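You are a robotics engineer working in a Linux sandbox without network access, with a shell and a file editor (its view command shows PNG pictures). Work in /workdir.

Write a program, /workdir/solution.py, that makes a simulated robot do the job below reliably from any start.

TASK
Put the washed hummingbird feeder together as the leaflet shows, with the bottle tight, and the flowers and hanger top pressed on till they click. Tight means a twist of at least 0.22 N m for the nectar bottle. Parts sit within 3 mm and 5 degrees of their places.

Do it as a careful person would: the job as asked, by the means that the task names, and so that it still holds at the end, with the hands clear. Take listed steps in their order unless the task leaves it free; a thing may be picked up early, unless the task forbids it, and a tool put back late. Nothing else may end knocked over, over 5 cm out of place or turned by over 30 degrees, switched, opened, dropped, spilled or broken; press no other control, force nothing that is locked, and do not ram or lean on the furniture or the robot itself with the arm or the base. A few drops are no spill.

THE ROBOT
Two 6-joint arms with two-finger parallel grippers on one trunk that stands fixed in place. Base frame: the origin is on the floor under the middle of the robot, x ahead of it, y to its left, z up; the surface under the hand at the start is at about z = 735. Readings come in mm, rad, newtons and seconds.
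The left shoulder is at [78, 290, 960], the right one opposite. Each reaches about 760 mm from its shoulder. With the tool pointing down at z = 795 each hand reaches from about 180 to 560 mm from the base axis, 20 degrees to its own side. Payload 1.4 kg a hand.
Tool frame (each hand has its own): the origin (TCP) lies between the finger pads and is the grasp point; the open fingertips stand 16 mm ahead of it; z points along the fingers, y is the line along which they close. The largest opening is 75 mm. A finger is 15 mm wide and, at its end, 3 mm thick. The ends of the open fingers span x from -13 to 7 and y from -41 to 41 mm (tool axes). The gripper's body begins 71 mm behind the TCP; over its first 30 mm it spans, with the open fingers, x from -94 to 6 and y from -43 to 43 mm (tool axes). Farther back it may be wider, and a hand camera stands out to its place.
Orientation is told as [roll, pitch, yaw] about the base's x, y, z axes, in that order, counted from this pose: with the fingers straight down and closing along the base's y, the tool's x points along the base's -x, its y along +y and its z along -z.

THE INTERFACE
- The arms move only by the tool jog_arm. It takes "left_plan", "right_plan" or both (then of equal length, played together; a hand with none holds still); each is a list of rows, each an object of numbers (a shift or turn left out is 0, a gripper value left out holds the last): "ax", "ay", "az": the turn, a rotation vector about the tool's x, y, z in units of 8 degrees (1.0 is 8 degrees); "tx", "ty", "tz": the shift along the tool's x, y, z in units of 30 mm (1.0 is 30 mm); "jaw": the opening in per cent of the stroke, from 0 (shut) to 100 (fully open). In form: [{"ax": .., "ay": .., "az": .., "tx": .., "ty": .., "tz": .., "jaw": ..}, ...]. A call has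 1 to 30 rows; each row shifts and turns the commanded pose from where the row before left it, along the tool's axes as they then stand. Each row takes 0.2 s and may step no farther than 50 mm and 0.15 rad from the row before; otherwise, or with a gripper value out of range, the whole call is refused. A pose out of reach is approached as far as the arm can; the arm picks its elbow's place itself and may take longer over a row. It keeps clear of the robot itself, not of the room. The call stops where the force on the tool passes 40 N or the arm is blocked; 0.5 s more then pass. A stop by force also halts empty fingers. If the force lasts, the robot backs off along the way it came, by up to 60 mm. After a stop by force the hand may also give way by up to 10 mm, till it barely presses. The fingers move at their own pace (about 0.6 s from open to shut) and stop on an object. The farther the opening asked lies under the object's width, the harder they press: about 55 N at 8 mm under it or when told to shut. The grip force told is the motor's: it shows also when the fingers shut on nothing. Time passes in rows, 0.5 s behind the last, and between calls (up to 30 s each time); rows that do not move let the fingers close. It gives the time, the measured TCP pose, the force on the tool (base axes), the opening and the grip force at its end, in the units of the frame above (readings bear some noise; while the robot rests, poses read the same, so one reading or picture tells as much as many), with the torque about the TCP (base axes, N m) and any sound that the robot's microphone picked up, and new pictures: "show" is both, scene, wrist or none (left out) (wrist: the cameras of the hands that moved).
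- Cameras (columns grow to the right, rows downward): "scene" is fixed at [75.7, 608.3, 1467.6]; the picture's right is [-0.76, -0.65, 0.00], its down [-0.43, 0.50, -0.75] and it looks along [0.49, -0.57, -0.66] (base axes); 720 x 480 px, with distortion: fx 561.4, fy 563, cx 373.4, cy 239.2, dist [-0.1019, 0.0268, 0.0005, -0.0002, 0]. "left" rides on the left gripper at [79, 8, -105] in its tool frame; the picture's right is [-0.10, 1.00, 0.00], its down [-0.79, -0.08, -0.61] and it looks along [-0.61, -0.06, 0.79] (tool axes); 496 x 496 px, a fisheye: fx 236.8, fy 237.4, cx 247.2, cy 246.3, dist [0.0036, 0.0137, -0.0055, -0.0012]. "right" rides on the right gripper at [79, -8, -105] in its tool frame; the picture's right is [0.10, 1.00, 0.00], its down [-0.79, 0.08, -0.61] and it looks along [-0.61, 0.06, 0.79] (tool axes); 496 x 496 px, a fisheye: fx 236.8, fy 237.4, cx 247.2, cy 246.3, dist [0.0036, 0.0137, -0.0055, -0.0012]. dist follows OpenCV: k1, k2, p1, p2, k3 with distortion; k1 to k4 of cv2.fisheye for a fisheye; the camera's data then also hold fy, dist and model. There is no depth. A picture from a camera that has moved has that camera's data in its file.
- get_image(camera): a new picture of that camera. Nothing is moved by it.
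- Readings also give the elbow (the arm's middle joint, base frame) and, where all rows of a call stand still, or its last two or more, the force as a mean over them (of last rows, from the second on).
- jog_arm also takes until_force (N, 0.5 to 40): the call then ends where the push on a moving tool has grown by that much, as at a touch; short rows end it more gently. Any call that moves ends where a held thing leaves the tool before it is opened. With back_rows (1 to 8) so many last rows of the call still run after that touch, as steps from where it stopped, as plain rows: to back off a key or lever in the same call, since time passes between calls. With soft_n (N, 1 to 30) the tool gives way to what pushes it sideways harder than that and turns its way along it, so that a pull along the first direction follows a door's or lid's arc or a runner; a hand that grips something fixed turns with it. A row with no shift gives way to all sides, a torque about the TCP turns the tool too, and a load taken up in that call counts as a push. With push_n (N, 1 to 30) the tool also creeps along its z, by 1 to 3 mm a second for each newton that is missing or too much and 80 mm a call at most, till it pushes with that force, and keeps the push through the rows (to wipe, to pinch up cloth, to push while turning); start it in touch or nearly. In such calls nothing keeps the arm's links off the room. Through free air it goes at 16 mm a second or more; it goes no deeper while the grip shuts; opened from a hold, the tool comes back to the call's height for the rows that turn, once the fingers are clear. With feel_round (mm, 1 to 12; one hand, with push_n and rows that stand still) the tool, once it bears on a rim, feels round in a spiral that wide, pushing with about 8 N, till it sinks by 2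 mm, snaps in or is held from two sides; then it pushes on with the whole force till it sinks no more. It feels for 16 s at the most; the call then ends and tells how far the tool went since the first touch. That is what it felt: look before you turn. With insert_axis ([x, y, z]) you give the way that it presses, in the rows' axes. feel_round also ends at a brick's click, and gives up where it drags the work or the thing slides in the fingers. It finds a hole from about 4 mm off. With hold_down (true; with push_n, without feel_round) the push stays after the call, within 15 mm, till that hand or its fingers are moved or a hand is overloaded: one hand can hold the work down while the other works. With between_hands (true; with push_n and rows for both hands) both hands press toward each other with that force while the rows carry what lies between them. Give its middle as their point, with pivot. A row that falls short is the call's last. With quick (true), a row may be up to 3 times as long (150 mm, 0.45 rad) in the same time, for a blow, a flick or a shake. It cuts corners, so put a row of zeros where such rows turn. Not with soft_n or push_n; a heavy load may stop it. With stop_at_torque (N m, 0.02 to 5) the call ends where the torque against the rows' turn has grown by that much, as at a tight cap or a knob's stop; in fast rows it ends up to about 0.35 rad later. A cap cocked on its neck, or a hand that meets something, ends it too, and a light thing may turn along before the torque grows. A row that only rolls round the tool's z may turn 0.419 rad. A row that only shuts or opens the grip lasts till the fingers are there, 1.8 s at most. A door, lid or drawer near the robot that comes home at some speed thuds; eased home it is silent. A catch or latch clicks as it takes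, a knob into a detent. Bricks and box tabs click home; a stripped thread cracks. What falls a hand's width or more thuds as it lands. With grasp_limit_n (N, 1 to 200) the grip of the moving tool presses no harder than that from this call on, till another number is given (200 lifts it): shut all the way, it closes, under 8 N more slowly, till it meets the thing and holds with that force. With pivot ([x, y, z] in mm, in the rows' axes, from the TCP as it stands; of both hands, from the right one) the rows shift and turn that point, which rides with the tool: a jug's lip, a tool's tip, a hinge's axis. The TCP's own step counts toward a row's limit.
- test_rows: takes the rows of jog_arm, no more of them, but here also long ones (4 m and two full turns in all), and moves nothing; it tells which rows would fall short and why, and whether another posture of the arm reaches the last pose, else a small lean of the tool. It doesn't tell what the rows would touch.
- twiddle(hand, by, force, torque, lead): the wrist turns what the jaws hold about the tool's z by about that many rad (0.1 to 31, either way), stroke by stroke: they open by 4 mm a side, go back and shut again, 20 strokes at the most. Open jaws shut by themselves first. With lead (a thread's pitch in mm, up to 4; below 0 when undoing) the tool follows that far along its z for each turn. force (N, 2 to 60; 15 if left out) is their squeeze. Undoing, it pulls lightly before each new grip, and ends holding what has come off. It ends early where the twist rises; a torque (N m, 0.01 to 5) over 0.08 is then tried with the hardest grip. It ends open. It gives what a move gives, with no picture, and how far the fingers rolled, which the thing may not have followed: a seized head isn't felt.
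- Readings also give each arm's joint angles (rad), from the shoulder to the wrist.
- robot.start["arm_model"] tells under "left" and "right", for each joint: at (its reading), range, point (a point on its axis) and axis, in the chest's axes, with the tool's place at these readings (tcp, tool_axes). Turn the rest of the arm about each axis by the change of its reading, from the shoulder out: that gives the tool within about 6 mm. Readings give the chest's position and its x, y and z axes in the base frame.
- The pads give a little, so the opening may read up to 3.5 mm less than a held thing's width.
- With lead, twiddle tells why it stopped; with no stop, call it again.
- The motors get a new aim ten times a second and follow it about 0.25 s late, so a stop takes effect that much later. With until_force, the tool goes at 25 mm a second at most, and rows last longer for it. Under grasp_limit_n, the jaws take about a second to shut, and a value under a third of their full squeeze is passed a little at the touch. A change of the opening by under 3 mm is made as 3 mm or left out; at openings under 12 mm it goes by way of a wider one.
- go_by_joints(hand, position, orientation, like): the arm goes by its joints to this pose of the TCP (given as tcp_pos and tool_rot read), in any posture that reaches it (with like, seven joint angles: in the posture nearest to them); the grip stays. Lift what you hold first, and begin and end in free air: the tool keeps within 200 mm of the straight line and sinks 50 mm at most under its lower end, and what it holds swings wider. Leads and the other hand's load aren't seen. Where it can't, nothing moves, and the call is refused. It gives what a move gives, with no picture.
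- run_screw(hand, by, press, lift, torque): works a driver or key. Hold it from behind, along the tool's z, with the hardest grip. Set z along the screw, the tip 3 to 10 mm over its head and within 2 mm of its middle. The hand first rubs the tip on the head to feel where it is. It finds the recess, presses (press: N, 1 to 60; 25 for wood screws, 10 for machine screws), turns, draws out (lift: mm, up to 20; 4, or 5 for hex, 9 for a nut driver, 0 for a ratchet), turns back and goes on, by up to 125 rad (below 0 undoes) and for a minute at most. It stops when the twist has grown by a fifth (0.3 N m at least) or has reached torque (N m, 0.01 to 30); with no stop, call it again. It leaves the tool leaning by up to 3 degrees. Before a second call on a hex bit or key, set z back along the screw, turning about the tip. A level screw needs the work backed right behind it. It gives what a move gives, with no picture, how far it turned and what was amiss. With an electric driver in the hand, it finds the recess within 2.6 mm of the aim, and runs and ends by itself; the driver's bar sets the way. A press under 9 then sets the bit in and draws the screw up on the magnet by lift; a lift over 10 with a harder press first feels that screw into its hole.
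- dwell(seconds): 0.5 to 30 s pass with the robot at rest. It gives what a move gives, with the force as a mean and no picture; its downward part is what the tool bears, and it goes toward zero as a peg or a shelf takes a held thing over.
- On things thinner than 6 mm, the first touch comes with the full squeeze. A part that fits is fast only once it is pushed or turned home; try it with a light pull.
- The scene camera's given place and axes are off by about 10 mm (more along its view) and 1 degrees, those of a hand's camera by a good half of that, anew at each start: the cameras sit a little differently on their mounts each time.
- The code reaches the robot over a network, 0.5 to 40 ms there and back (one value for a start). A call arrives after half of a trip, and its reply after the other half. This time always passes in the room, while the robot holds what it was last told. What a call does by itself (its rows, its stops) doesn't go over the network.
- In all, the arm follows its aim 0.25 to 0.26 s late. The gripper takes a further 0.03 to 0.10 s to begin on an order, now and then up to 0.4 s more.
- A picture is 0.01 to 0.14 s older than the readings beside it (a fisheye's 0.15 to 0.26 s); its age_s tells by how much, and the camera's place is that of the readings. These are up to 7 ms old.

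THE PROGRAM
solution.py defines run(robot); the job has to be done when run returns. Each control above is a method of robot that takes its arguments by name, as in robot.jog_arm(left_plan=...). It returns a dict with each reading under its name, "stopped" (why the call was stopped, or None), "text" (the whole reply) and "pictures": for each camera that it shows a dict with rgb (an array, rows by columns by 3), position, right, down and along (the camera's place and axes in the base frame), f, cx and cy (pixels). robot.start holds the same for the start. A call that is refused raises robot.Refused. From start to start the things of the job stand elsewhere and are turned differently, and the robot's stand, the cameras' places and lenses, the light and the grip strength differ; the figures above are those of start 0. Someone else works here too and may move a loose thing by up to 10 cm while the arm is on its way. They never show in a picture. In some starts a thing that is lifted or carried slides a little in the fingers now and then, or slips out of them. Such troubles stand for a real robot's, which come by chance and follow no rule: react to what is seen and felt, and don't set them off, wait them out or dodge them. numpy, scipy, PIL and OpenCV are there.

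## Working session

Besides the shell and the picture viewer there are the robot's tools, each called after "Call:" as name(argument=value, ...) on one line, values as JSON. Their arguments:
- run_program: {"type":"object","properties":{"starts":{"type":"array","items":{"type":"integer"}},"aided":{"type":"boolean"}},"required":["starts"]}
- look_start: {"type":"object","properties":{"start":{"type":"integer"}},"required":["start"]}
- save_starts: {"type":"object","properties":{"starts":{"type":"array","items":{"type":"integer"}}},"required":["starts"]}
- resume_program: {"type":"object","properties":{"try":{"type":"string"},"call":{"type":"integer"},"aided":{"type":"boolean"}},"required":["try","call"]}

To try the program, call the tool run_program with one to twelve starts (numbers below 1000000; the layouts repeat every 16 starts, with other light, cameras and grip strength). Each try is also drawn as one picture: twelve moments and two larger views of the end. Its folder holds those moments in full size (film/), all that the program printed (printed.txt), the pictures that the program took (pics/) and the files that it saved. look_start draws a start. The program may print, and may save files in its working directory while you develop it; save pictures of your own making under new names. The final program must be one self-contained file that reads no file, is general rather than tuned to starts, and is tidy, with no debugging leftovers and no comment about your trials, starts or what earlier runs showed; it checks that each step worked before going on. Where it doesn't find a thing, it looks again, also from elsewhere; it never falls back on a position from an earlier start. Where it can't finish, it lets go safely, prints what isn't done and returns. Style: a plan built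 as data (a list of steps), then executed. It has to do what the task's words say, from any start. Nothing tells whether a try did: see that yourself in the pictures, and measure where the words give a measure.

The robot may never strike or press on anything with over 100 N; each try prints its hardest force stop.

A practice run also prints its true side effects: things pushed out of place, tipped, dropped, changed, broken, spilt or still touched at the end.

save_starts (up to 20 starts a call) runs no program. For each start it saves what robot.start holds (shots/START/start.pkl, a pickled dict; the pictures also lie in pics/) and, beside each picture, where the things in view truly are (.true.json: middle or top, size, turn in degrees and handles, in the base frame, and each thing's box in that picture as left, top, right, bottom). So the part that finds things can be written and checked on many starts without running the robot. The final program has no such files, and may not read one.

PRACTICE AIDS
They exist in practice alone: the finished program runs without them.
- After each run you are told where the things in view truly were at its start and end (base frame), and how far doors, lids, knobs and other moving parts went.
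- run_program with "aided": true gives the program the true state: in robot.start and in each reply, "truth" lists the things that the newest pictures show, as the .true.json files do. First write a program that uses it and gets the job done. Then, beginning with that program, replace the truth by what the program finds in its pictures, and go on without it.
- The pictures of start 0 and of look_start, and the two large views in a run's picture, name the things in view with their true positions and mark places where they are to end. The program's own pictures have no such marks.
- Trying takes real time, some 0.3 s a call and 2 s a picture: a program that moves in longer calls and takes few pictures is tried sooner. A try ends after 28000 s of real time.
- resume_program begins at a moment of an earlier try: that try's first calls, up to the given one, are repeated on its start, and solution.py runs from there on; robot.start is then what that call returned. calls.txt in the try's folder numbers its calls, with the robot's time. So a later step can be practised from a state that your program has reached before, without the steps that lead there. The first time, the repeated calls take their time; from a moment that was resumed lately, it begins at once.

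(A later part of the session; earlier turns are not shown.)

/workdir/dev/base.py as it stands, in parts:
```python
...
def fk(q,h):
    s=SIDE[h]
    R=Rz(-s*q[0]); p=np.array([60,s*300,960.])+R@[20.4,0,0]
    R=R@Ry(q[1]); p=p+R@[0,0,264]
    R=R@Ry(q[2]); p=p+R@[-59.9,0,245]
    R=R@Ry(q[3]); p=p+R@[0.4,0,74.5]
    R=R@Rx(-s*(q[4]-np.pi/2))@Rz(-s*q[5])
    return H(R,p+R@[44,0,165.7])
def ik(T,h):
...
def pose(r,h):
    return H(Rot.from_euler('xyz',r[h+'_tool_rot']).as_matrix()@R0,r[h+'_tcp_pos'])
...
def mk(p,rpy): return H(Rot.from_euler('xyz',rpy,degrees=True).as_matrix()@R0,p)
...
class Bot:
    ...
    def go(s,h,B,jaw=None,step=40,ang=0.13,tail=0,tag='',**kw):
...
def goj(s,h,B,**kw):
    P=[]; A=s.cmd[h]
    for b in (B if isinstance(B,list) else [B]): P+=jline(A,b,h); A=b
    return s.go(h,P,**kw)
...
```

```bash
cd /workdir && cat dev/src/b_parts.py dev/src/c_vision.py
```

```text
from a_geom import *  # dev

# The parts. Each has its origin at the middle of its underside, with z up as it is assembled.

HEX = 1 / np.cos(np.pi / 6)
PEG_RADIUS, PEG_TOP, TAB_TOP, DISH_RIM, POST_TOP = 80.0, 19.0, 3.0, 25.0, 52.5
PIN_RADIUS, PIN_TOP, COVER_TOP, COLLAR_TOP = 47.1, 18.0, 10.0, 22.0
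BOTTLE_SHOULDER, BOTTLE_TOP = 122.0, 134.0


def make_dish():
    inner, outer = 61.6, 65.1
    wall = np.array([[r, s * r * np.tan(np.pi / 6), z] for r in (inner, outer) for s in (-1, 1) for z in (0, DISH_RIM)])
    solids = [lathe([(inner * HEX, 0), (inner * HEX, 3)], 6, np.pi / 6),
              lathe([(10.9, 3), (10.9, POST_TOP - 1), (9.9, POST_TOP)])]
    solids += around(6, wall) + around(6, box((outer, 90), (-7.9, 7.9), (0, TAB_TOP)))
    solids += around(6, box((PEG_RADIUS - 2.8, PEG_RADIUS + 2.8), (-2.8, 2.8), (TAB_TOP, PEG_TOP)))
    return Shape([(s, WHITE) for s in solids], step=2.5)


def make_cover():
    solids = [lathe([(69 * HEX, 0), (69 * HEX, COVER_TOP - 1.1), (67.8 * HEX, COVER_TOP)], 6, np.pi / 6),
              lathe([(19.1, COVER_TOP), (19.1, COLLAR_TOP)], 32)]
    solids += around(6, lathe([(4, COVER_TOP), (4, PIN_TOP - 0.8), (3.2, PIN_TOP)], 16, at=(PIN_RADIUS, 0)))
    return Shape([(s, RED) for s in solids], [(ring(11.6, COLLAR_TOP), Z)], step=2.5)


def make_perch():
    bar = apply(shift(29.8, 0, 2.9) @ turn(X * np.pi / 2), lathe([(2.4, -19), (3.2, -18.2), (3.2, 18.2), (2.4, 19)], 16))
    solids = [box((-7.9, 7.9), (-7.9, 7.9), (0, 15)), box((7.9, 29.8), (-2.7, 2.7), (0.2, 4.7)), bar]
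    holes = [(ring(3.5 * 2 ** 0.5, z, 4, np.pi / 4), n) for z, n in ((15, Z), (0, -Z))]
    return Shape([(s, GREEN) for s in solids], holes, step=1.2)


def make_flower():
    solids = [lathe([(8.9, 0), (8.9, 11.8)])] + around(5, lathe([(8.3, 11.8), (8.3, 16.3)], 36, at=(6.25, 0)))
    return Shape([(s, YELLOW) for s in solids], [(ring(4.25, 0), -Z), (ring(4.4, 16.3), Z)], step=1.2)


def make_bottle():
    solids = [(lathe([(21, 0), (21, 15)], 32), RED),
              (lathe([(4.7, BOTTLE_SHOULDER), (4.7, BOTTLE_TOP - 1), (3.7, BOTTLE_TOP)], 16), RED),
              (lathe([(16, 15), (27, 36.5), (27, 112), (20.3, BOTTLE_SHOULDER)], 32), CLEAR)]
    return Shape(solids, [(ring(11.5, 0), -Z)])


def make_hanger():
    hoop = [apply(shift(0, 0, 29.6) @ turn(Y * k * np.pi / 6) @ shift(9.6, 0, 0), ring(2.2, 0, 12)) for k in range(13)]
    solids = [lathe([(27, 0), (27, 7.3), (17.6, 13.4), (5, 19)], 40)] + [np.vstack(pair) for pair in zip(hoop, hoop[1:])]
    return Shape([(s, RED) for s in solids], step=1.5, seam=0.12)


SHAPES = {"dish": make_dish(), "cover": make_cover(), "perch": make_perch(),
          "flower": make_flower(), "bottle": make_bottle(), "hanger": make_hanger()}
from a_geom import *  # dev
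# ---------------------------------------------------------------------------
# Pictures, and fitting a shape's edges to them
# ---------------------------------------------------------------------------

# Rows: brightness, and mixes of r, g, b that stand out on green, yellow and red plastic.
CHANNELS = np.array([[0.3, 0.5, 0.2], [-1, 1, 0], [-0.5, 1, -0.5], [1, -1, 0]], np.float32)

Fit = namedtuple("Fit", "pose cov score count")


class View:
    """A picture and the pose of its camera (x right, y down, z ahead)."""

    def __init__(self, picture, pose):
        self.rgb = np.asarray(picture["rgb"])
        self.pose = pose
        self.focal = np.array([picture["f"], picture.get("fy", picture["f"])])
        self.centre = np.array([picture["cx"], picture["cy"]])
        self.dist = np.array(picture["dist"], float)
        self.fisheye = picture["model"] == "fisheye"
        self.screens = []  # (shape, pose, margin) of what stands in the way
        smooth = cv2.GaussianBlur(self.rgb.astype(np.float32), (0, 0), 0.6) @ CHANNELS.T
        self.slopes = [cv2.Scharr(smooth, cv2.CV_32F, *d) / 32 for d in ((1, 0), (0, 1))]
        self.light = cv2.GaussianBlur(smooth[..., 0], (0, 0), 3) + 40

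    def project(self, p):
        q = apply(inv(self.pose), p)
        r = np.maximum(norm(q[..., :2], axis=-1, keepdims=True), 1e-9)
        k = self.dist
        if self.fisheye:
            a = np.minimum(np.arctan2(r, q[..., 2:]), 1.5)
            bent = a * np.polyval([k[3], k[2], k[1], k[0], 1], a * a)
        else:
            a = np.minimum(r / np.maximum(q[..., 2:], 1e-6), 1.5)
            bent = a * np.polyval([k[4], k[1], k[0], 1], a * a)
        return q[..., :2] / r * bent * self.focal + self.centre

    def rays(self, uv):
        uv = np.asarray(uv, float).reshape(-1, 1, 2)
        K = np.array([[self.focal[0], 0, self.centre[0]], [0, self.focal[1], self.centre[1]], [0, 0, 1]])
        flat = (cv2.fisheye.undistortPoints if self.fisheye else cv2.undistortPoints)(uv, K, self.dist)
        return unit(np.c_[flat[:, 0], np.ones(len(uv))]) @ self.pose[:3, :3].T

    def on_level(self, uv, z):
        """Where the sight lines through pixels meet the height z."""
        rays, eye = self.rays(uv), self.pose[:3, 3]
        return eye + rays * (z - eye[2]) / np.minimum(rays[:, 2:], -1e-3)

    def inside(self, uv):
        height, width = self.rgb.shape[:2]
        ok = (uv > 3).all(-1) & (uv[..., 0] < width - 4) & (uv[..., 1] < height - 4)
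        return ok & (norm(uv - self.centre, axis=-1) < 258) if self.fisheye else ok

    def sees(self, p):
        ok = self.inside(self.project(p))
        for shape, pose, margin in self.screens:
            back = inv(pose)
            ok[ok] = ~shape.hides(apply(back, self.pose[:3, 3]), apply(back, p[ok]), margin)
        return ok

    def sample(self, image, uv):
        uv = uv.astype(np.float32)
        return cv2.remap(image, uv[..., 0], uv[..., 1], cv2.INTER_LINEAR, borderMode=cv2.BORDER_REPLICATE)


class Outline:
    """The edge points of a shape that a view shows, and how they move with the shape."""

    def __init__(self, view, shape, pose, most=400):
        eye = apply(inv(pose), view.pose[:3, 3])
        e = shape.edges
        sight = unit(eye - e["p"])
        c1, c2 = (sight * e["n1"]).sum(1), (sight * e["n2"]).sum(1)
        rim = (c1 > 0) != (c2 > 0)
        crease = e["sharp"] & (np.minimum(c1, c2) > 0.12)
        index = np.flatnonzero(np.where(e["hole"], c1 > 0.2, rim | crease))
        index = index[view.sees(apply(pose, e["p"][index]))]
        index = index[~shape.hides(eye, e["p"][index])]
        if len(index) > most:
            index = index[np.linspace(0, len(index) - 1, most).astype(int)]
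        e, c1, c2, rim = e[index], c1[index], c2[index], rim[index]
        self.view, self.index, self.edges, self.rim = view, index, e, rim & ~e["hole"]
        # "face" is the visible (else the upper) face; the picture normal points off it.
        up1, up2 = e["n1"] @ pose[2, :3], e["n2"] @ pose[2, :3]
        first = (e["hole"] | np.where(rim, c1 > 0, up1 > up2))[:, None]
        face, other = np.where(first, e["n1"], e["n2"]), np.where(first, e["n2"], e["n1"])
        off = unit(other - face * (other * face).sum(1, keepdims=True))
        outward = np.where(self.rim[:, None], face + other, off) @ pose[:3, :3].T
        self.lit = e["hole"] | (e["sharp"] & (e["colour"] == WHITE) & (face @ pose[2, :3] > 0.8))
        p = apply(pose, e["p"])
        self.uv = view.project(p)
        slope = np.stack([view.project(p + 0.01 * d) - self.uv for d in np.eye(3)], -1) / 0.01
        self.along = unit(np.einsum("nij,nj->ni", slope, e["along"] @ pose[:3, :3].T))
        self.normal = self.along[:, ::-1] * [1, -1]
        self.normal *= np.where(np.einsum("ni,nij,nj->n", self.normal, slope, outward) < 0, -1, 1)[:, None]
        pull = np.einsum("ni,nij->nj", self.normal, slope)
        self.J = np.c_[pull, np.cross(p - pose[:3, 3], pull)]

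    def evidence(self, offsets):
        """How much the picture looks like each edge, at offsets along its normal."""
        view, colour = self.view, self.edges["colour"]
        uv = self.uv[:, None] + offsets[None, :, None] * self.normal[:, None]
        gx, gy = (sum(view.sample(g, uv + d * self.along[:, None]) for d in (-1, 0, 1)) / 3 for g in view.slopes)
        across = gx * self.normal[:, :1, None] + gy * self.normal[:, 1:, None]
        lengthwise = gx * self.along[:, :1, None] + gy * self.along[:, 1:, None]
        light = view.sample(view.light, uv)
        bright = across[..., 0]
        bright = np.where(self.lit[:, None], -bright, abs(bright))
        bright = np.where((colour == BLACK)[:, None] & self.rim[:, None], across[..., 0], bright)
        bright = np.maximum(bright - 0.5 * abs(lengthwise[..., 0]), 0)
        rows, tinted = np.arange(len(colour)), np.isin(colour, (GREEN, YELLOW, RED))
        channel = np.where(tinted, colour, 0)
        tint = -across[rows, :, channel] - 0.5 * abs(lengthwise[rows, :, channel])
        mixed = np.maximum(tint + 0.4 * bright, 0)
        strength = np.where((tinted & self.rim)[:, None], mixed, np.where(tinted[:, None], 0.7, 1) * bright)
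        return strength / light


def find_peaks(strength, offsets):
    """Sub-pixel places and weights of the local maxima along each profile."""
    a, b, c = strength[:, :-2], strength[:, 1:-1], strength[:, 2:]
    peak = (b > a) & (b >= c)
    place = offsets[1:-1] + (offsets[1] - offsets[0]) * 0.5 * (a - c) / np.minimum(a - 2 * b + c, -1e-9) * peak
    return place, peak * b ** 2 / (b ** 2 + 0.02 ** 2) * (b / (b + 0.05) + 0.6) / 1.4


def fit_shape(views, shape, pose, cov, start=None, search=True):
    """The pose near (pose, cov) at which the shape's edges best match the views."""
    prior, weight = pose, np.linalg.inv(cov)
    pose = prior if start is None else start
    rng = np.random.default_rng(0)
    stages = ([2.5, 0.9] if search else []) + [None, None, None]
    for blur, stage in zip((2.0, 1.2, 1.5, 0.8, 0.6)[-len(stages):], stages):
        outlines = [o for o in (Outline(v, shape, pose) for v in views) if len(o.uv)]
        if sum(len(o.uv) for o in outlines) < 12:
            return Fit(prior, cov, 0.0, 0)
        J = np.vstack([o.J for o in outlines])
        sigma = np.sqrt(np.einsum("ni,ij,nj->n", J, cov, J))
        reach = np.ceil(np.clip(stage * np.percentile(sigma, 80), 4, 32)) if stage else 4
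        offsets = np.arange(-reach, reach + 0.1, 0.5)
        place, mass = find_peaks(np.vstack([o.evidence(offsets) for o in outlines]), offsets)
        away = gap(prior, pose)
        if stage:
            step = vote(J, mass, offsets[1:-1], cov * (stage / 2.5) ** 2, weight, away, blur, rng)
        else:
            step = np.zeros(6)
            for _ in range(4):
                miss = place - (J @ step)[:, None]
                like = mass * np.exp(-0.5 * (miss / blur) ** 2)
                best = like.argmax(1)[:, None]
                w, target = (np.take_along_axis(a, best, 1)[:, 0] for a in (like, place))
                info = (J.T * w) @ J / EDGE_NOISE ** 2 + weight
                step = np.linalg.solve(info, (J.T * w) @ target / EDGE_NOISE ** 2 - weight @ away)
        pose = nudge(pose, step)
    return Fit(pose, np.linalg.inv(info), float(w.mean()), len(w))


EDGE_NOISE = 0.7  # px; neighbouring edge points err together


def vote(J, mass, offsets, cov, weight, away, blur, rng, tries=1500):
    """Random search for the nudge that lays most edge points on picture edges."""
    keep = np.linspace(0, len(J) - 1, min(len(J), 200)).astype(int)
    J, mass = J[keep].astype(np.float32), mass[keep]
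    middle, rows = np.zeros(6), np.arange(len(J))
    for width in (2.0 * blur, 1.5 * blur, 1.2 * blur, blur, 0.8 * blur):
        field = np.zeros(mass.shape, np.float32)
        for k in range(-int(5 * width), int(5 * width) + 1):
            lo, hi = max(k, 0), mass.shape[1] + min(k, 0)
            if hi > lo:
                field[:, lo:hi] = np.maximum(field[:, lo:hi], mass[:, lo - k:hi - k] * np.exp(-0.125 * (k / width) ** 2))
        field[:, [0, -1]] = 0
        steps = np.vstack([middle, rng.multivariate_normal(middle, cov, tries, method="eigh")])
        cells = np.clip(np.rint((steps.astype(np.float32) @ J.T - offsets[0]) * 2), 0, len(offsets) - 1).astype(int)
        total = steps + away
        score = field[rows, cells].mean(1) - 0.004 * ((total @ weight) * total).sum(1)
        best = steps[np.argsort(-score)[:30]]
        middle = best[0]
        cov = (best - middle).T @ (best - middle) / len(best) * 0.7 + cov * 0.03
    return middle
```

```bash
cd /workdir && cat dev/base.py dev/dbg.py tmp/cal2.py tmp/fing.py solution.py
```

```text
"""Exploration helpers (development only)."""
import numpy as np, pickle, cv2, os
from scipy.spatial.transform import Rotation as Rot
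R0=np.diag([-1.,1,-1])
def Rx(a): c,s=np.cos(a),np.sin(a); return np.array([[1,0,0],[0,c,-s],[0,s,c]])
def Ry(a): c,s=np.cos(a),np.sin(a); return np.array([[c,0,s],[0,1,0],[-s,0,c]])
def Rz(a): c,s=np.cos(a),np.sin(a); return np.array([[c,-s,0],[s,c,0],[0,0,1]])
def H(R=None,p=(0,0,0)):
    T=np.eye(4); T[:3,3]=p
    if R is not None: T[:3,:3]=R
    return T
inv=np.linalg.inv
rad=np.radians
SIDE={'left':1,'right':-1}
LO=np.array([-2.583,-1.536,0.035,-1.536,0.035,-2.059]); HI=np.array([3.019,2.059,3.054,1.536,3.107,2.059])
def fk(q,h):
    s=SIDE[h]
    R=Rz(-s*q[0]); p=np.array([60,s*300,960.])+R@[20.4,0,0]
    R=R@Ry(q[1]); p=p+R@[0,0,264]
    R=R@Ry(q[2]); p=p+R@[-59.9,0,245]
    R=R@Ry(q[3]); p=p+R@[0.4,0,74.5]
    R=R@Rx(-s*(q[4]-np.pi/2))@Rz(-s*q[5])
    return H(R,p+R@[44,0,165.7])
def ik(T,h):
    s=SIDE[h]; R=T[:3,:3]
    W=T[:3,3]-R@[44,0,165.7]-[60,s*300,960.]
    psi=np.arctan2(W[1],W[0]); M=Rz(-psi)@R
    al=-np.arcsin(np.clip(M[1,2],-1,1)); th=np.arctan2(M[0,2],M[2,2])%(2*np.pi); be=np.arctan2(M[1,0],M[1,1])
    w=Rz(-psi)@W-Ry(th)@[0.4,0,74.5]-[20.4,0,0]
    L2=np.hypot(59.9,245); d=np.hypot(w[0],w[2]); c=(d*d-264**2-L2**2)/(2*264*L2)
    if abs(c)>1: return None
    e=np.arccos(c); q2=np.arctan2(w[0],w[2])-np.arctan2(L2*np.sin(e),264+L2*c); q4=e+np.arctan2(59.9,245)
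    q=np.array([-s*psi,q2,q4,th-q2-q4,np.pi/2-s*al,-s*be])
    if np.any(q<LO+.03) or np.any(q>HI-.03): return None
    return q
def pose(r,h):
    return H(Rot.from_euler('xyz',r[h+'_tool_rot']).as_matrix()@R0,r[h+'_tcp_pos'])
def joints(r,h): return np.delete(r[h+'_joint angles'],2)
def mk(p,rpy): return H(Rot.from_euler('xyz',rpy,degrees=True).as_matrix()@R0,p)
def row(A,B):
    D=inv(A)@B; a=np.degrees(Rot.from_matrix(D[:3,:3]).as_rotvec())/8; t=D[:3,3]/30
    return dict(ax=a[0],ay=a[1],az=a[2],tx=t[0],ty=t[1],tz=t[2])
def line(A,B,step=40,ang=0.13):
    rv=Rot.from_matrix(A[:3,:3].T@B[:3,:3]).as_rotvec(); d=B[:3,3]-A[:3,3]
    n=int(max(1,np.ceil(np.linalg.norm(d)/step),np.ceil(np.linalg.norm(rv)/ang)))
    return [H(A[:3,:3]@Rot.from_rotvec(rv*i/n).as_matrix(),A[:3,3]+d*i/n) for i in range(1,n+1)]
CAM={h:H(np.array([[-.0977*s,.9952,0],[-.787,-.077*s,-.6121],[-.6092,-.0597*s,.7908]]).T,[79.3,7.7*s,-105.3]) for h,s in SIDE.items()}
class Bot:
    def __init__(s,robot):
        s.robot=robot; s.r=robot.start; s.cmd={h:pose(s.r,h) for h in SIDE}; s.log=[]; s.n=0
        s.keep(s.r,'start')
    def keep(s,r,tag):
        if 'left_tcp_pos' in r: s.r=r
        if r.get('pictures'):
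            d=dict(s.r); d.update(r); d['tag']=tag
            pickle.dump(d,open(f'log{s.n:03d}.pkl','wb')); s.n+=1
        return r
    def go(s,h,B,jaw=None,step=40,ang=0.13,tail=0,tag='',**kw):
        P=[s.cmd[h]]
        for b in (B if isinstance(B,list) else [B]): P+=line(P[-1],b,step,ang)
        rows=[row(a,b) for a,b in zip(P,P[1:])]+[{} for _ in range(tail)]
        if jaw is not None: rows[0]['jaw']=jaw
        while len(rows)>30:
            r=s.robot.jog_arm(**{h+'_plan':rows[:30]}); rows=rows[30:]
            if r['stopped']: print('STOP',r['stopped'])
        r=s.keep(s.robot.jog_arm(**{h+'_plan':rows},**kw),tag)
        s.cmd[h]=P[-1]
        if r['stopped']: print('STOP',r['stopped']); s.cmd[h]=pose(r,h)
        return r
    def jaw(s,h,w,tag='',**kw):
        return s.keep(s.robot.jog_arm(**{h+'_plan':[{'jaw':w/75*100},{}]},**kw),tag)
    def show(s,h,tag=''):
        r=s.r; print(tag,r['t'],r[h+'_tcp_pos'],r[h+'_tool_rot'],'F',r[h+'_ft_force'],r[h+'_moment'],'w',r[h+'_width'],r[h+'_grip_force'],r['stopped'],{k:v for k,v in r.items() if not k.startswith(('left_','right_','chest','left joints','right joints')) and k not in('text','t','stopped','pictures','truth','arm_model')})
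def things(r,name): return [t for t in r['truth'] if t['name']==name]
def jline(A,B,h,step=40,ang=0.13):
    qa,qb=ik(A,h),ik(B,h)
    assert qa is not None and qb is not None
    for n in range(1,200):
        P=[fk(qa+(qb-qa)*i/n,h) for i in range(n+1)]
        if all(np.linalg.norm(a[:3,3]-b[:3,3])<step*.98 and np.linalg.norm(Rot.from_matrix(a[:3,:3].T@b[:3,:3]).as_rotvec())<ang*.98 for a,b in zip(P,P[1:])): return P[1:]
def goj(s,h,B,**kw):
    P=[]; A=s.cmd[h]
    for b in (B if isinstance(B,list) else [B]): P+=jline(A,b,h); A=b
    return s.go(h,P,**kw)
Bot.goj=goj
import sys; sys.path[:0]=['/workdir/dev/src','/workdir/dev']
import numpy as np, cv2, pickle, glob
def draw(view,items,scale=4,box=None,pad=15,size=None,label=''):
    """items: (shape,pose[,colour]); returns BGR crop with outlines"""
    from c_vision import Outline
    outs=[(Outline(view,it[0],it[1],2000),it[2] if len(it)>2 else (255,0,255)) for it in items]
    if box is None:
        uv=np.vstack([o.uv for o,_ in outs]+[np.zeros((0,2))])
        if len(uv)==0: uv=np.array([[0,0],[495,495.]])
        box=np.r_[np.maximum(uv.min(0)-pad,0),np.minimum(uv.max(0)+pad,np.array(view.rgb.shape[1::-1]))].astype(int)
    if size: scale=min(size[0]/(box[2]-box[0]),size[1]/(box[3]-box[1]))
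    im=cv2.resize(view.rgb[box[1]:box[3],box[0]:box[2],::-1],None,fx=scale,fy=scale,interpolation=cv2.INTER_CUBIC)
    for o,c in outs:
        for u in o.uv:
            cv2.circle(im,tuple(np.rint(((u-box[:2]+.5)*scale-.5)*16).astype(int).tolist()),14,c,-1,cv2.LINE_AA,4)
    cv2.putText(im,label,(3,14),0,0.5,(0,0,0),3); cv2.putText(im,label,(3,14),0,0.5,(0,255,255),1)
    return im
def grid(ims,cols,out='/workdir/tmp/v.png'):
    h=max(i.shape[0] for i in ims); w=max(i.shape[1] for i in ims)
    ims=[np.pad(i,((0,h-i.shape[0]),(0,w-i.shape[1]),(0,0))) for i in ims]
    while len(ims)%cols: ims.append(np.zeros_like(ims[0]))
    cv2.imwrite(out,np.vstack([np.hstack(ims[i:i+cols]) for i in range(0,len(ims),cols)]))
def campose(p):
    T=np.eye(4); R=np.array([p['right'],p['down'],p['along']]).T; u,_,v=np.linalg.svd(R); T[:3,:3]=u@v; T[:3,3]=p['position']; return T
KIND={'nectar dish':'dish','feeder cover':'cover','perch':'perch','feeding flower':'flower','nectar bottle':'bottle','hanger top':'hanger'}
def truepose(t):
    from a_geom import shift,turn,Z,X,rad
    from b_parts import SHAPES
    return shift(t['centre'])@turn(Z*rad(t['yaw']))@turn(X*rad(t['tilt']))@shift(-SHAPES[KIND[t['name']]].middle)
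def compose(items):
    """one Shape from placed shapes"""
    import copy
    from a_geom import Shape,Solid,apply
    s=Shape.__new__(Shape); s.solids=[]; s.colours=[]; E=[]
    for sh,T in items:
        s.solids+=[Solid(apply(T,x.corners)) for x in sh.solids]; s.colours+=sh.colours
        e=sh.edges.copy(); e['p']=apply(T,e['p'])
        for k in ('along','n1','n2'): e[k]=e[k]@T[:3,:3].T
        E.append(e)
    s.edges=np.concatenate(E); return s
import sys; sys.path[:0]=['/workdir/dev']
from dbg import *
from a_geom import *
import base
from base import Rx,Ry,Rz,SIDE,CAM
from scipy.optimize import least_squares
np.set_printoptions(linewidth=200,suppress=True,precision=2)
def chain(q,h):
    s=SIDE[h]; P=[];A=[]
    p=np.array([60,s*300,960.]); P.append(p); A.append(-s*Z)
    R=Rz(-s*q[0]); p=p+R@[20.4,0,0]; P.append(p); A.append(R@Y)
    R=R@Ry(q[1]); p=p+R@[0,0,264]; P.append(p); A.append(R@Y)
    R=R@Ry(q[2]); p=p+R@[-59.9,0,245]; P.append(p); A.append(R@Y)
    R=R@Ry(q[3]); p=p+R@[0.4,0,74.5]; P.append(p); A.append(-s*R@X)
    R=R@Rx(-s*(q[4]-np.pi/2)); P.append(p); A.append(-s*R@Z)
    R=R@Rz(-s*q[5])
    return np.array(P),np.array(A),frame(R,p+R@[44,0,165.7])
def torque(q,h):
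    P,A,T=chain(q,h)
    ms=[(1.47,(P[1]+P[2])/2,1),(.98,(P[2]+P[3])/2,2),(.47,(P[3]+P[4])/2,3),(.4,P[4],4),(.7,apply(T,[-30,0,-90]),5)]
    return np.array([sum(m*9.81*np.cross((c-P[j])/1000,-Z)@A[j] for m,c,k in ms if k>=j) for j in range(6)])
for run in ['006_start9','006_start14']:
  O=pickle.load(open(f'tmp/cal_{run}.pkl','rb'))
  for h in SIDE:
    obs=[o for o in O if o['h']==h and o['score']>.4]
    for o in obs:
        o['q2']=base.ik(o['cam']@inv(CAM[h]),h)
        if o['q2'] is None: o['q2']=o['q']
        o['q2']=o['q']; o['tau']=torque(o['q'],h)
    def res(x,mode):
        r=[]
        for o in obs:
            dq=rad(x[:6])+(rad(x[12:18])*o['tau'] if mode>0 else 0)+(rad(x[18:24])*np.tanh(o['tau']/0.1) if mode>1 else 0)
            C=chain(o['q2']+dq,h)[2]@nudge(CAM[h],np.r_[x[6:9],rad(x[9:12])])
            g=gap(nudge(o['dish'],np.r_[x[24:27],rad(x[27:30])]),C@inv(o['true2'])@o['dish'])
            r.append(np.r_[g[:3],np.degrees(g[3:])*3])
        return np.r_[np.ravel(r),x[:12]*.1,x[12:24]*.1,x[24:27]*.5,x[27:30]*3]
    for mode in range(3):
        s=least_squares(res,np.zeros(30),args=(mode,),loss='soft_l1'); r=s.fun[:-30].reshape(-1,6)/[1,1,1,3,3,3]
        print(run,h,len(obs),'mode',mode,'rms',r.std(0),'\n   off',s.x[:6],'mount',s.x[6:12],'dish',s.x[24:],'\n   comp',s.x[12:18],'lash',s.x[18:24])
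print(np.array([o['tau'] for o in obs])[:8])
import sys; sys.path[:0]=['/workdir/dev']
from dimfit import *
import base
from base import CAM
np.set_printoptions(linewidth=200,suppress=True,precision=2)
ZS=[16,6,-5,-20,-36,-52]
def fingers(D,w):
    secs=[box((D[f'xb{i}'],6+D['xs']*(16-z)),(w/2+D['y0']+D['toe']*(16-z),w/2+D[f'yo{i}']),(z,)) for i,z in enumerate(ZS)]
    sol=[np.vstack(p) for p in zip(secs,secs[1:])]
    sh=Shape([(s*[1,k,1],BLACK) for s in sol for k in(1,-1)],step=1.0,seam=.15)
    sh.edges=sh.edges[sh.edges['p'][:,2]>-45]
    return sh
D=dict(xs=0,y0=0,toe=.03,xb0=-3,xb1=-10,xb2=-17,xb3=-30,xb4=-48,xb5=-80,yo0=2,yo1=4,yo2=7,yo3=14,yo4=21,yo5=26)
groups={}
for run in ['006_start9','006_start14']:
    for f in sorted(glob.glob(f'runs/{run}/log*.pkl')):
        d=pickle.load(open(f,'rb'))
        if d['tag']=='jaw':
            h,p=list(d['pictures'].items())[0]; groups.setdefault((run,h),[]).append((View(p,CAM[h]),round(d[h+'_width']/15)*15))
for i in range(16):
    s=pickle.load(open(f'shots/{i}/start.pkl','rb'))
    for h in CAM: groups[(i,h)]=[(View(s['pictures'][h],CAM[h]),75)]
# prior on the finger pose in the tool frame: mount error, turning about the camera
def prior(h):
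    c=CAM[h][:3,3]; B=np.eye(6); B[:3,3:]=np.array([[0,-c[2],c[1]],[c[2],0,-c[0]],[-c[1],c[0],0]])
    return B@spread(4,.5)@B.T
poses={}
sh=fingers(D,75)
for k,g in groups.items(): poses[k]=multi(g[0][0],sh,np.eye(4),prior(k[1]),6).pose
rng=np.random.default_rng(0); D={k:v+rng.normal()*1e-3 for k,v in D.items()}; keys=list(D); D0=dict(D); sig=np.array([.1,1,.1]+[6]*12)
for it in range(10):
    blur=max(.6,3*.7**it); S={}
    for w in range(0,76,15):
        sh=fingers(D,w); key=lambda s:np.c_[s.edges['p'],(s.edges['n1']+s.edges['n2'])]; dP=[]
        for k in keys:
            s2=fingers({**D,k:D[k]+1e-5},w); d,j=cKDTree(key(s2)).query(key(sh)); dP.append(np.where((d<2e-3)[:,None],(s2.edges['p'][j]-sh.edges['p'])/1e-5,0))
        S[w]=sh,np.stack(dP,-1)
    A=np.diag(1/sig**2); b=-np.array([D[k]-D0[k] for k in keys])/sig**2; keep={}; sc=[]
    for k,g in groups.items():
        J=[];Jd=[];W=[];t=[]
        for v,w in g:
            sh,dP=S[w]; o=Outline(v,sh,poses[k],1500); off=np.arange(-8,8.1,.5); place,mass=find_peaks(o.evidence(off),off)
            like=mass*np.exp(-.5*(place/blur/1.5)**2); best=like.argmax(1); r=np.arange(len(best)); W.append(like[r,best]); t.append(place[r,best]); J.append(o.J)
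            Jd.append(np.einsum('ni,ij,njk->nk',o.J[:,:3],poses[k][:3,:3],dP[o.index]))
        J,Jd,w,t=map(np.concatenate,(J,Jd,W,t)); sc.append(w.mean()); w=w/1.0; P=np.linalg.inv(prior(k[1]))
        App=(J.T*w)@J+P; Apd=(J.T*w)@Jd; bp=(J.T*w)@t-P@gap(np.eye(4),poses[k])
        A+=(Jd.T*w)@Jd-Apd.T@np.linalg.solve(App,Apd); b+=(Jd.T*w)@t-Apd.T@np.linalg.solve(App,bp); keep[k]=App,Apd,bp
    s=np.linalg.solve(A,b)
    for k,x in zip(keys,s): D[k]+=x
    for k,(App,Apd,bp) in keep.items(): poses[k]=nudge(poses[k],np.linalg.solve(App,bp-Apd@s))
print(np.round(sc,2)); print({k:f'{D[k]:.2f}~{x:.2f}' for k,x in zip(keys,np.sqrt(np.diag(np.linalg.inv(A))))})
G=np.array([gap(CAM[k[1]],inv(T)@CAM[k[1]]) for k,T in poses.items()]); G[:,3:]=np.degrees(G[:,3:]); print(G[:4]); print(G.mean(0),G.std(0),abs(G).max(0))
g=groups[('006_start9','left')]; g2=groups[('006_start14','right')]
grid([draw(v,[(S[w][0],poses[k])],size=(750,330),pad=6) for k,gg in ((('006_start9','left'),g),(('006_start14','right'),g2)) for v,w in (gg[0],gg[4])],2)
import sys; sys.path.insert(0,'/workdir/dev')
from base import *
def run(robot):
    b=Bot(robot); rng=np.random.default_rng(1); r=robot.start
    home={h:mk([280,s*420,980],[0,0,0]) for h,s in SIDE.items()}
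    b.goj('right',home['right']); b.goj('left',home['left'])
    dish=np.array(things(r,'nectar dish')[0]['centre'])
    for h,s in SIDE.items():
        out=[]
        while len(out)<45:
            p=np.array([rng.uniform(330,620),s*rng.uniform(-80,380),rng.uniform(850,960)])
            az=np.arctan2(p[1]-s*300,p[0]-60)
            R=Rz(az)@Ry(-rad(rng.uniform(-25,60)))@Rx(rad(rng.uniform(-45,45)))@Rz(rad(rng.uniform(-110,110)))@R0
            T=H(R,p)
            pts=(T@np.array([[0,41,16,1],[0,-41,16,1],[79,0,-85,1],[-94,43,-71,1],[-94,-43,-71,1]]).T).T
            if pts[:,2].min()<845 or pts[:,0].max()>660 or ik(T,h) is None: continue
            c=inv(T@CAM[h])@np.r_[dish,1]
            if c[2]<0 or c[1]>-0.0*c[2] or np.hypot(c[0],c[1])>1.0*c[2]: continue
            out.append(T)
        for T in out:
            P=jline(b.cmd[h],T,h)
            if min((x@np.array([[0,41,16,1],[0,-41,16,1],[79,0,-85,1],[-94,43,-71,1],[-94,-43,-71,1]]).T)[2].min() for x in P)<830 or max(x[0,3] for x in P)>660:
                b.goj(h,mk([400,s*200,980],[0,-20,0]))
            b.goj(h,T,tail=2,show='wrist',tag='cal')
        T=mk([470,s*230,880],[0,8,0]); b.goj(h,mk([400,s*200,980],[0,-20,0])); b.goj(h,T)
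        for w in (75,60,45,30,15,0):
            b.jaw(h,w); b.go(h,T,tail=2,show='wrist',tag='jaw')
        b.jaw(h,75); b.goj(h,home[h])
    for a,o in (('left','right'),('right','left')):
        s=SIDE[a]
        A=mk([400,s*140,930],[0,-25,-s*75]); 
        b.goj(a,A)
        for yaw,w in ((0,75),(45,75),(90,75),(-45,75),(-90,75),(0,0),(90,0)):
            B=H(Rz(rad(yaw))@R0,[400,-s*40,880])
            if ik(B,o) is None: print('no',yaw); continue
            b.goj(o,B,jaw=w/.75,tail=4); b.keep(robot.get_image(camera=a),'other')
        b.goj(o,home[o],jaw=100); b.goj(a,home[a])
```

View /workdir/tmp/leaf.png

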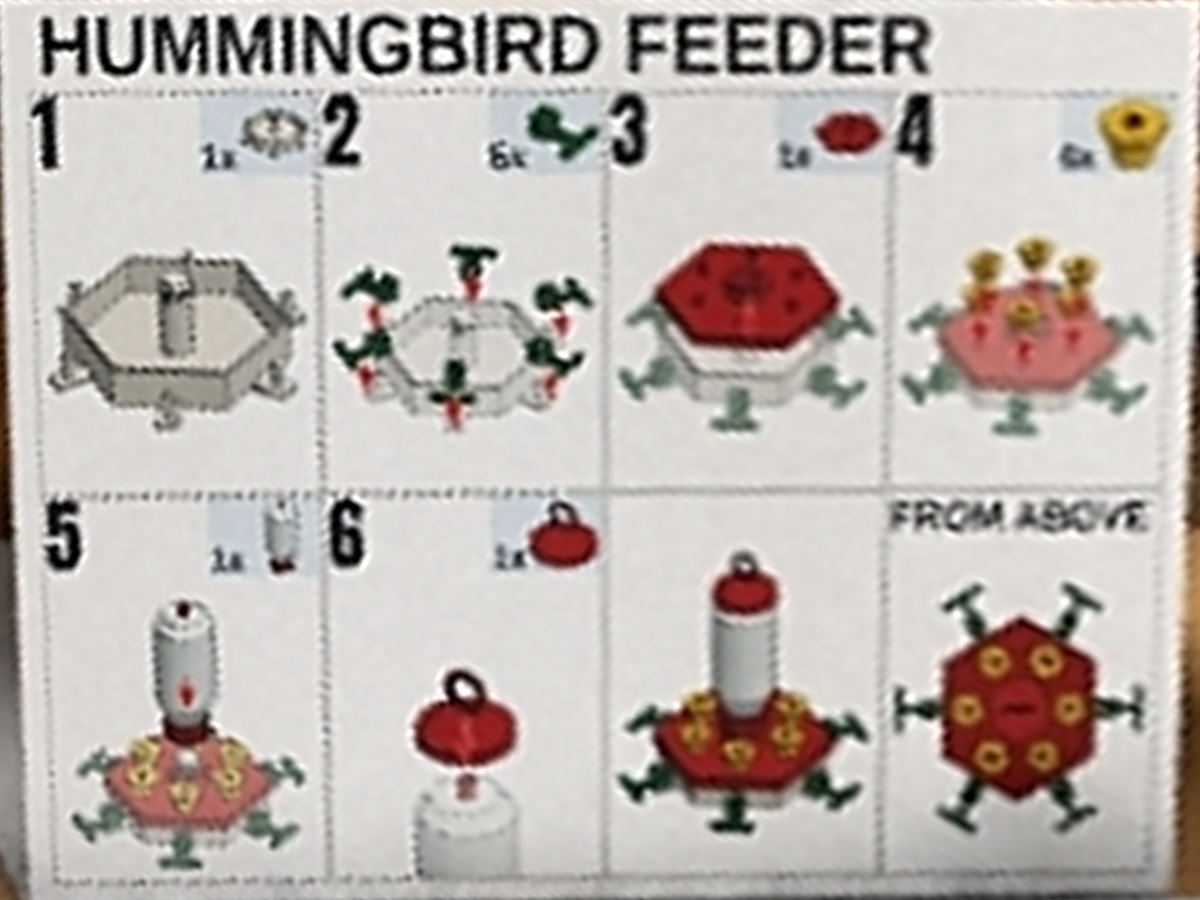

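View /workdir/start0/pics/000_scene.png

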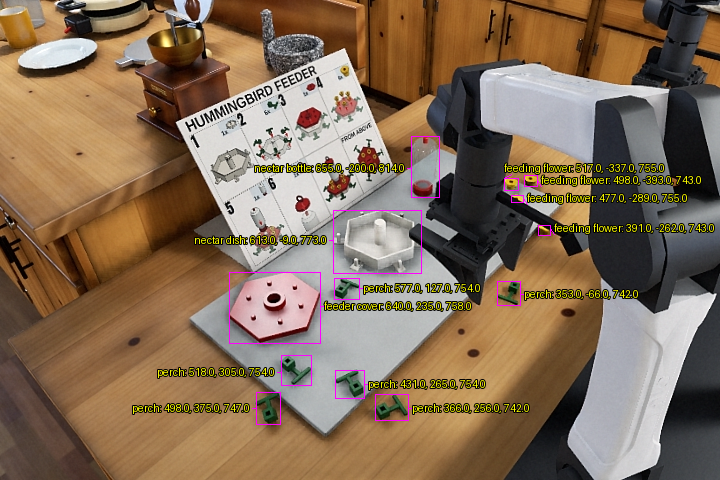

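```bash
cd /workdir && cat > tmp/lay.py <<'E'
import sys; sys.path[:0]=['/workdir/dev']
import json,glob,numpy as np
for i in range(16):
    T={}
    for f in glob.glob(f'shots/{i}/pics/*.true.json'):
        d=json.load(open(f))
        L=d if isinstance(d,list) else d.get('things',d)
        for t in L:
            T[(t['name'],tuple(np.round(t.get('centre',[0,0,0]))))]=t
    print('start',i)
    for k,t in sorted(T.items()):
        print('   ',t['name'][-6:],[int(x) for x in k[1]],'y',round(t.get('yaw',0)),'t',round(t.get('tilt',0)),end=';')
    print()
print(t)
E
python tmp/lay.py
```

```text
start 0
     cover [640, 235, 758] y -90 t 0;    flower [391, -262, 743] y -143 t 0;    flower [477, -289, 755] y 21 t 0;    flower [498, -393, 743] y 173 t 0;    flower [515, -201, 755] y -163 t 0;    flower [517, -337, 755] y -179 t 0;    flower [601, -395, 743] y 34 t 0;    er top [602, -273, 769] y -9 t 0;    bottle [655, -200, 814] y -90 t 0;    r dish [613, -9, 773] y 98 t 0;    perch [353, -66, 742] y 100 t 0;    perch [366, 256, 742] y -111 t 0;    perch [431, 265, 754] y -18 t 0;    perch [498, 375, 747] y -30 t 20;    perch [518, 305, 754] y 180 t 0;    perch [577, 127, 754] y -78 t 0;
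start 1
     cover [648, 397, 758] y -160 t 0;    flower [369, -189, 743] y -149 t 0;    flower [447, -282, 755] y 13 t 0;    flower [506, -193, 755] y 175 t 0;    flower [511, -377, 743] y 40 t 180;    flower [558, -153, 755] y -58 t 0;    flower [576, -208, 755] y 80 t 0;    er top [613, -275, 769] y -72 t 0;    bottle [655, -150, 814] y -90 t 0;    r dish [618, 23, 773] y -177 t 0;    perch [353, 289, 742] y 50 t 0;    perch [373, 84, 742] y -49 t 0;    perch [445, 342, 754] y 98 t 0;    perch [486, 254, 754] y -132 t 0;    perch [518, 355, 754] y 180 t 0;    perch [599, 184, 754] y -84 t 0;
start 2
     cover [640, 285, 758] y -90 t 0;    flower [394, -201, 744] y -140 t 7;    flower [418, -303, 755] y -1 t 0;    flower [433, -352, 743] y -143 t 0;    flower [500, -82, 755] y -121 t 0;    flower [536, -302, 755] y 20 t 0;    flower [548, -221, 755] y -18 t 0;    er top [634, -330, 766] y -168 t 24;    bottle [631, -115, 774] y 108 t 90;    r dish [637, 108, 773] y 89 t 0;    perch [377, 227, 742] y -160 t 0;    perch [389, 315, 747] y -90 t 22;    perch [431, 381, 754] y 89 t 0;    perch [481, 162, 754] y 80 t 0;    perch [509, 328, 754] y 166 t 0;    perch [592, 416, 747] y 11 t 20;
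start 3
     cover [640, 185, 758] y -90 t 0;    flower [388, -330, 743] y -174 t 0;    flower [500, -326, 755] y 136 t 0;    flower [505, -471, 743] y 78 t 180;    flower [505, -210, 755] y -53 t 0;    flower [551, -327, 755] y -9 t 0;    flower [575, -417, 755] y -85 t 0;    er top [672, -443, 763] y 167 t 15;    bottle [585, -198, 774] y -97 t 89;    r dish [600, -60, 773] y -90 t 0;    perch [432, 242, 754] y -107 t 0;    perch [444, 69, 754] y -120 t 0;    perch [451, 139, 754] y -107 t 0;    perch [514, 255, 754] y -141 t 0;    perch [529, 63, 754] y 179 t 0;    perch [573, 328, 742] y 71 t 0;
start 4
     cover [640, 413, 758] y -167 t 0;    flower [365, -245, 743] y -152 t 0;    flower [423, -295, 743] y 68 t 0;    flower [481, -33, 755] y 2 t 0;    flower [520, -291, 743] y 153 t 0;    flower [573, -298, 743] y -95 t 0;    flower [752, -182, 743] y 145 t 0;    er top [606, -127, 769] y -35 t 0;    bottle [700, -109, 774] y -83 t 90;    r dish [634, 47, 773] y 4 t 0;    perch [386, 327, 742] y 118 t 0;    perch [397, -34, 749] y 87 t 20;    perch [452, 331, 754] y 80 t 0;    perch [459, 420, 754] y 162 t 0;    perch [519, 411, 754] y 76 t 0;    perch [546, 219, 754] y 157 t 0;
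start 5
     cover [640, 285, 758] y -90 t 0;    flower [373, -239, 743] y -148 t 0;    flower [409, -170, 755] y -56 t 0;    flower [484, -209, 755] y -56 t 0;    flower [538, -100, 755] y -100 t 0;    flower [548, -254, 755] y 139 t 0;    flower [612, -348, 743] y -150 t 0;    er top [678, -337, 764] y -65 t 18;    bottle [701, -148, 774] y -139 t 90;    r dish [600, 40, 773] y -90 t 0;    perch [368, 299, 742] y 10 t 0;    perch [374, 3, 742] y 46 t 0;    perch [433, 259, 754] y -174 t 0;    perch [454, 379, 754] y -59 t 0;    perch [518, 205, 754] y -180 t 0;    perch [518, 355, 754] y 180 t 0;
start 6
     cover [640, 285, 758] y -90 t 0;    flower [349, -261, 743] y -69 t 180;    flower [373, -187, 743] y -49 t 180;    flower [416, -353, 743] y 93 t 0;    flower [479, -194, 755] y -154 t 0;    flower [502, -290, 755] y -91 t 0;    flower [538, -130, 755] y -99 t 0;    er top [687, -265, 769] y 26 t 0;    bottle [680, -142, 774] y 144 t 90;    r dish [608, 10, 773] y 3 t 0;    perch [362, 37, 742] y 151 t 0;    perch [375, 318, 742] y 61 t 0;    perch [446, 355, 754] y -180 t 0;    perch [512, 206, 754] y -7 t 0;    perch [514, 350, 754] y -99 t 0;    perch [649, 395, 754] y 113 t 0;
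start 7
     cover [681, 318, 757] y 12 t 6;    flower [350, -264, 743] y -101 t 0;    flower [388, -349, 743] y -102 t 0;    flower [461, -107, 755] y 5 t 0;    flower [544, -380, 746] y 94 t 65;    flower [696, -396, 743] y 127 t 0;    flower [779, -284, 743] y -138 t 180;    er top [612, -308, 769] y -162 t 0;    bottle [596, -190, 774] y 90 t 90;    r dish [600, -10, 773] y -90 t 0;    perch [357, 326, 742] y 165 t 0;    perch [388, 130, 749] y -178 t 20;    perch [448, 255, 754] y 88 t 0;    perch [449, 315, 754] y -93 t 0;    perch [518, 155, 754] y 180 t 0;    perch [547, 368, 749] y 135 t 20;
start 8
     cover [640, 285, 758] y -90 t 0;    flower [406, -313, 755] y 143 t 0;    flower [448, -209, 755] y -83 t 0;    flower [489, -349, 743] y 173 t 0;    flower [501, -116, 755] y -172 t 0;    flower [580, -192, 755] y -96 t 0;    flower [721, -229, 755] y -84 t 0;    er top [596, -329, 767] y -146 t 26;    bottle [658, -95, 774] y -64 t 90;    r dish [600, 40, 773] y -90 t 0;    perch [387, 274, 749] y -86 t 90;    perch [393, 80, 751] y 131 t 19;    perch [429, 428, 742] y -44 t 0;    perch [444, 357, 754] y -120 t 0;    perch [508, 175, 754] y -150 t 0;    perch [518, 355, 754] y 180 t 0;
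start 9
     cover [640, 235, 758] y -90 t 0;    flower [407, -294, 755] y 70 t 0;    flower [419, -405, 743] y 132 t 0;    flower [489, -413, 743] y -126 t 0;    flower [522, -137, 755] y 24 t 0;    flower [578, -415, 743] y -112 t 180;    flower [713, -233, 755] y 162 t 0;    er top [697, -334, 769] y 112 t 0;    bottle [619, -212, 774] y -46 t 90;    r dish [600, -10, 773] y -90 t 0;    perch [349, 221, 742] y -91 t 0;    perch [387, -127, 747] y 90 t 21;    perch [446, 305, 754] y 180 t 0;    perch [491, 176, 754] y 83 t 0;    perch [518, 305, 754] y 180 t 0;    perch [537, 396, 742] y 52 t 0;
start 10
     cover [655, 474, 758] y 111 t 0;    flower [368, -74, 743] y 45 t 0;    flower [369, -143, 743] y 109 t 0;    flower [389, -269, 743] y 65 t 180;    flower [462, 2, 755] y -98 t 0;    flower [505, -257, 743] y -162 t 0;    flower [519, -89, 755] y -174 t 0;    er top [686, -212, 769] y 172 t 0;    bottle [592, -11, 774] y -23 t 90;    r dish [600, 140, 773] y -90 t 0;    perch [357, 488, 742] y -20 t 0;    perch [378, 375, 747] y -51 t 20;    perch [388, 303, 749] y 160 t 21;    perch [446, 455, 754] y 180 t 0;    perch [487, 265, 754] y -166 t 0;    perch [518, 455, 754] y 180 t 0;
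start 11
     cover [640, 235, 758] y -90 t 0;    flower [358, -305, 743] y -78 t 0;    flower [389, -238, 743] y 123 t 0;    flower [451, 99, 755] y -5 t 0;    flower [517, -226, 755] y -143 t 0;    flower [546, -418, 743] y -151 t 0;    flower [569, -169, 755] y -88 t 0;    er top [684, -295, 769] y -139 t 0;    bottle [587, -316, 774] y 166 t 90;    r dish [624, -41, 773] y -173 t 0;    perch [383, 303, 748] y -26 t 17;    perch [401, -139, 754] y 29 t 36;    perch [446, 305, 754] y 180 t 0;    perch [518, 305, 754] y 180 t 0;    perch [564, 368, 748] y -141 t 20;    perch [590, 124, 754] y -96 t 0;
start 12
     cover [640, 335, 758] y -90 t 0;    flower [370, -193, 743] y 88 t 0;    flower [433, -286, 743] y -44 t 0;    flower [464, -225, 755] y 180 t 0;    flower [465, -177, 755] y 174 t 0;    flower [546, -282, 744] y -162 t 3;    flower [565, -81, 755] y 19 t 0;    er top [692, -188, 769] y -42 t 0;    bottle [685, -91, 774] y 28 t 90;    r dish [597, 52, 773] y -170 t 0;    perch [386, 213, 749] y -26 t 18;    perch [421, 425, 754] y -1 t 0;    perch [486, 321, 754] y -168 t 0;    perch [491, 377, 754] y -176 t 0;    perch [528, 474, 742] y 148 t 0;    perch [536, 222, 754] y 157 t 0;
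start 13
     cover [639, 397, 758] y -168 t 0;    flower [376, -163, 743] y -97 t 0;    flower [452, -74, 755] y -79 t 0;    flower [455, -318, 743] y 129 t 180;    flower [510, -119, 755] y -83 t 0;    flower [573, -300, 743] y 52 t 0;    flower [780, -211, 743] y -36 t 180;    er top [591, -223, 769] y 75 t 0;    bottle [601, -52, 774] y -158 t 90;    r dish [646, 109, 773] y -89 t 0;    perch [358, 428, 742] y -38 t 0;    perch [395, 163, 751] y 105 t 23;    perch [455, 425, 754] y 58 t 0;    perch [518, 330, 754] y 180 t 0;    perch [518, 405, 754] y -180 t 0;    perch [575, 259, 754] y 132 t 0;
start 14
     cover [676, 413, 758] y -179 t 6;    flower [388, -266, 743] y 179 t 0;    flower [394, -115, 746] y 69 t 63;    flower [471, -46, 755] y -16 t 0;    flower [530, -259, 755] y -134 t 0;    flower [551, -163, 755] y -176 t 0;    flower [715, -189, 755] y 79 t 0;    er top [635, -229, 769] y -35 t 0;    bottle [590, -96, 774] y 35 t 90;    r dish [600, 90, 773] y -90 t 0;    perch [358, 275, 742] y -134 t 0;    perch [446, 330, 754] y -180 t 0;    perch [446, 405, 754] y -180 t 0;    perch [502, 433, 754] y -3 t 0;    perch [518, 330, 754] y -180 t 0;    perch [581, 230, 754] y -166 t 0;
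start 15
     cover [640, 285, 758] y -90 t 0;    flower [358, -282, 743] y 127 t 180;    flower [400, -333, 743] y -170 t 1;    flower [457, -96, 755] y -11 t 0;    flower [518, -144, 755] y -39 t 0;    flower [567, -374, 743] y 10 t 180;    flower [750, -239, 743] y 105 t 0;    er top [662, -289, 769] y 70 t 0;    bottle [609, -152, 774] y 35 t 90;    r dish [600, 40, 773] y -90 t 0;    perch [369, 295, 742] y -52 t 0;    perch [446, 155, 754] y 110 t 0;    perch [446, 355, 754] y -180 t 0;    perch [495, 293, 754] y 48 t 0;    perch [509, 419, 749] y 80 t 19;    perch [521, 204, 754] y 33 t 0;
{'name': 'perch', 'centre': [521.0, 204.0, 754.0], 'size': [40.0, 38.0, 15.0], 'yaw': 33.0, 'tilt': 0, 'foot_top_z': [747.0, 762.0]}
```

```bash
cd /workdir && cat > solution.py <<'E'
import sys; sys.path.insert(0,'/workdir/dev')
from base import *
np.set_printoptions(linewidth=200,suppress=True,precision=2)
def run(robot):
    b=Bot(robot); h='left'; rng=np.random.default_rng(0)
    b.goj('right',mk([280,-420,980],[0,0,0]))
    T=mk([470,120,830],[0,-25,-20]); b.goj(h,T,tail=2); q0=ik(T,h)
    def err(): 
        M=pose(b.r,h); return np.r_[M[:3,3]-T[:3,3]], (ik(M,h)-q0)*1000
    log={}
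    for j in range(6):
        L=[]
        for d in list(range(0,17,2))+list(range(14,-17,-2))+list(range(-14,1,2)):
            q=q0.copy(); q[j]+=d/1000*(1 if j<3 else 2); b.go(h,fk(q,h)); L.append((d*(1 if j<3 else 2),round(err()[1][j],1)))
        print('joint',j,' '.join(f'{a}:{c}' for a,c in L))
    # same approach repeated
    for amp in (1,2):
      dq=np.array([.015,-.02,-.02,.03,.03,.03])*amp
      for k in range(5):
        b.go(h,fk(q0+rng.normal(size=6)*.02,h))
        b.go(h,[fk(q0+dq*s,h) for s in (1,1,.6,.3,.1,0)]); print('approach',amp,*err())
    for k in range(5):
        b.go(h,fk(q0+rng.normal(size=6)*.02,h))
        dq=np.array([.01,-.01,.01,.02,.02,.02])
        b.go(h,[fk(q0+dq*(-.8)**(s//2),h) for s in range(20)]+[T]); print('dither',*err())
    for k in range(6):
        b.go(h,fk(q0+rng.normal(size=6)*.02,h)); C=T.copy(); b.go(h,C); out=[]
        qc=q0.copy()
        for i in range(8):
            e=err(); out.append(round(float(np.linalg.norm(e[0])),1)); qc=qc-e[1]/1000*.8; b.go(h,fk(qc,h))
        print('integr',out,*err(),b.r['t'])
    print(b.r['text'])
E
```

```text
(no output)
```

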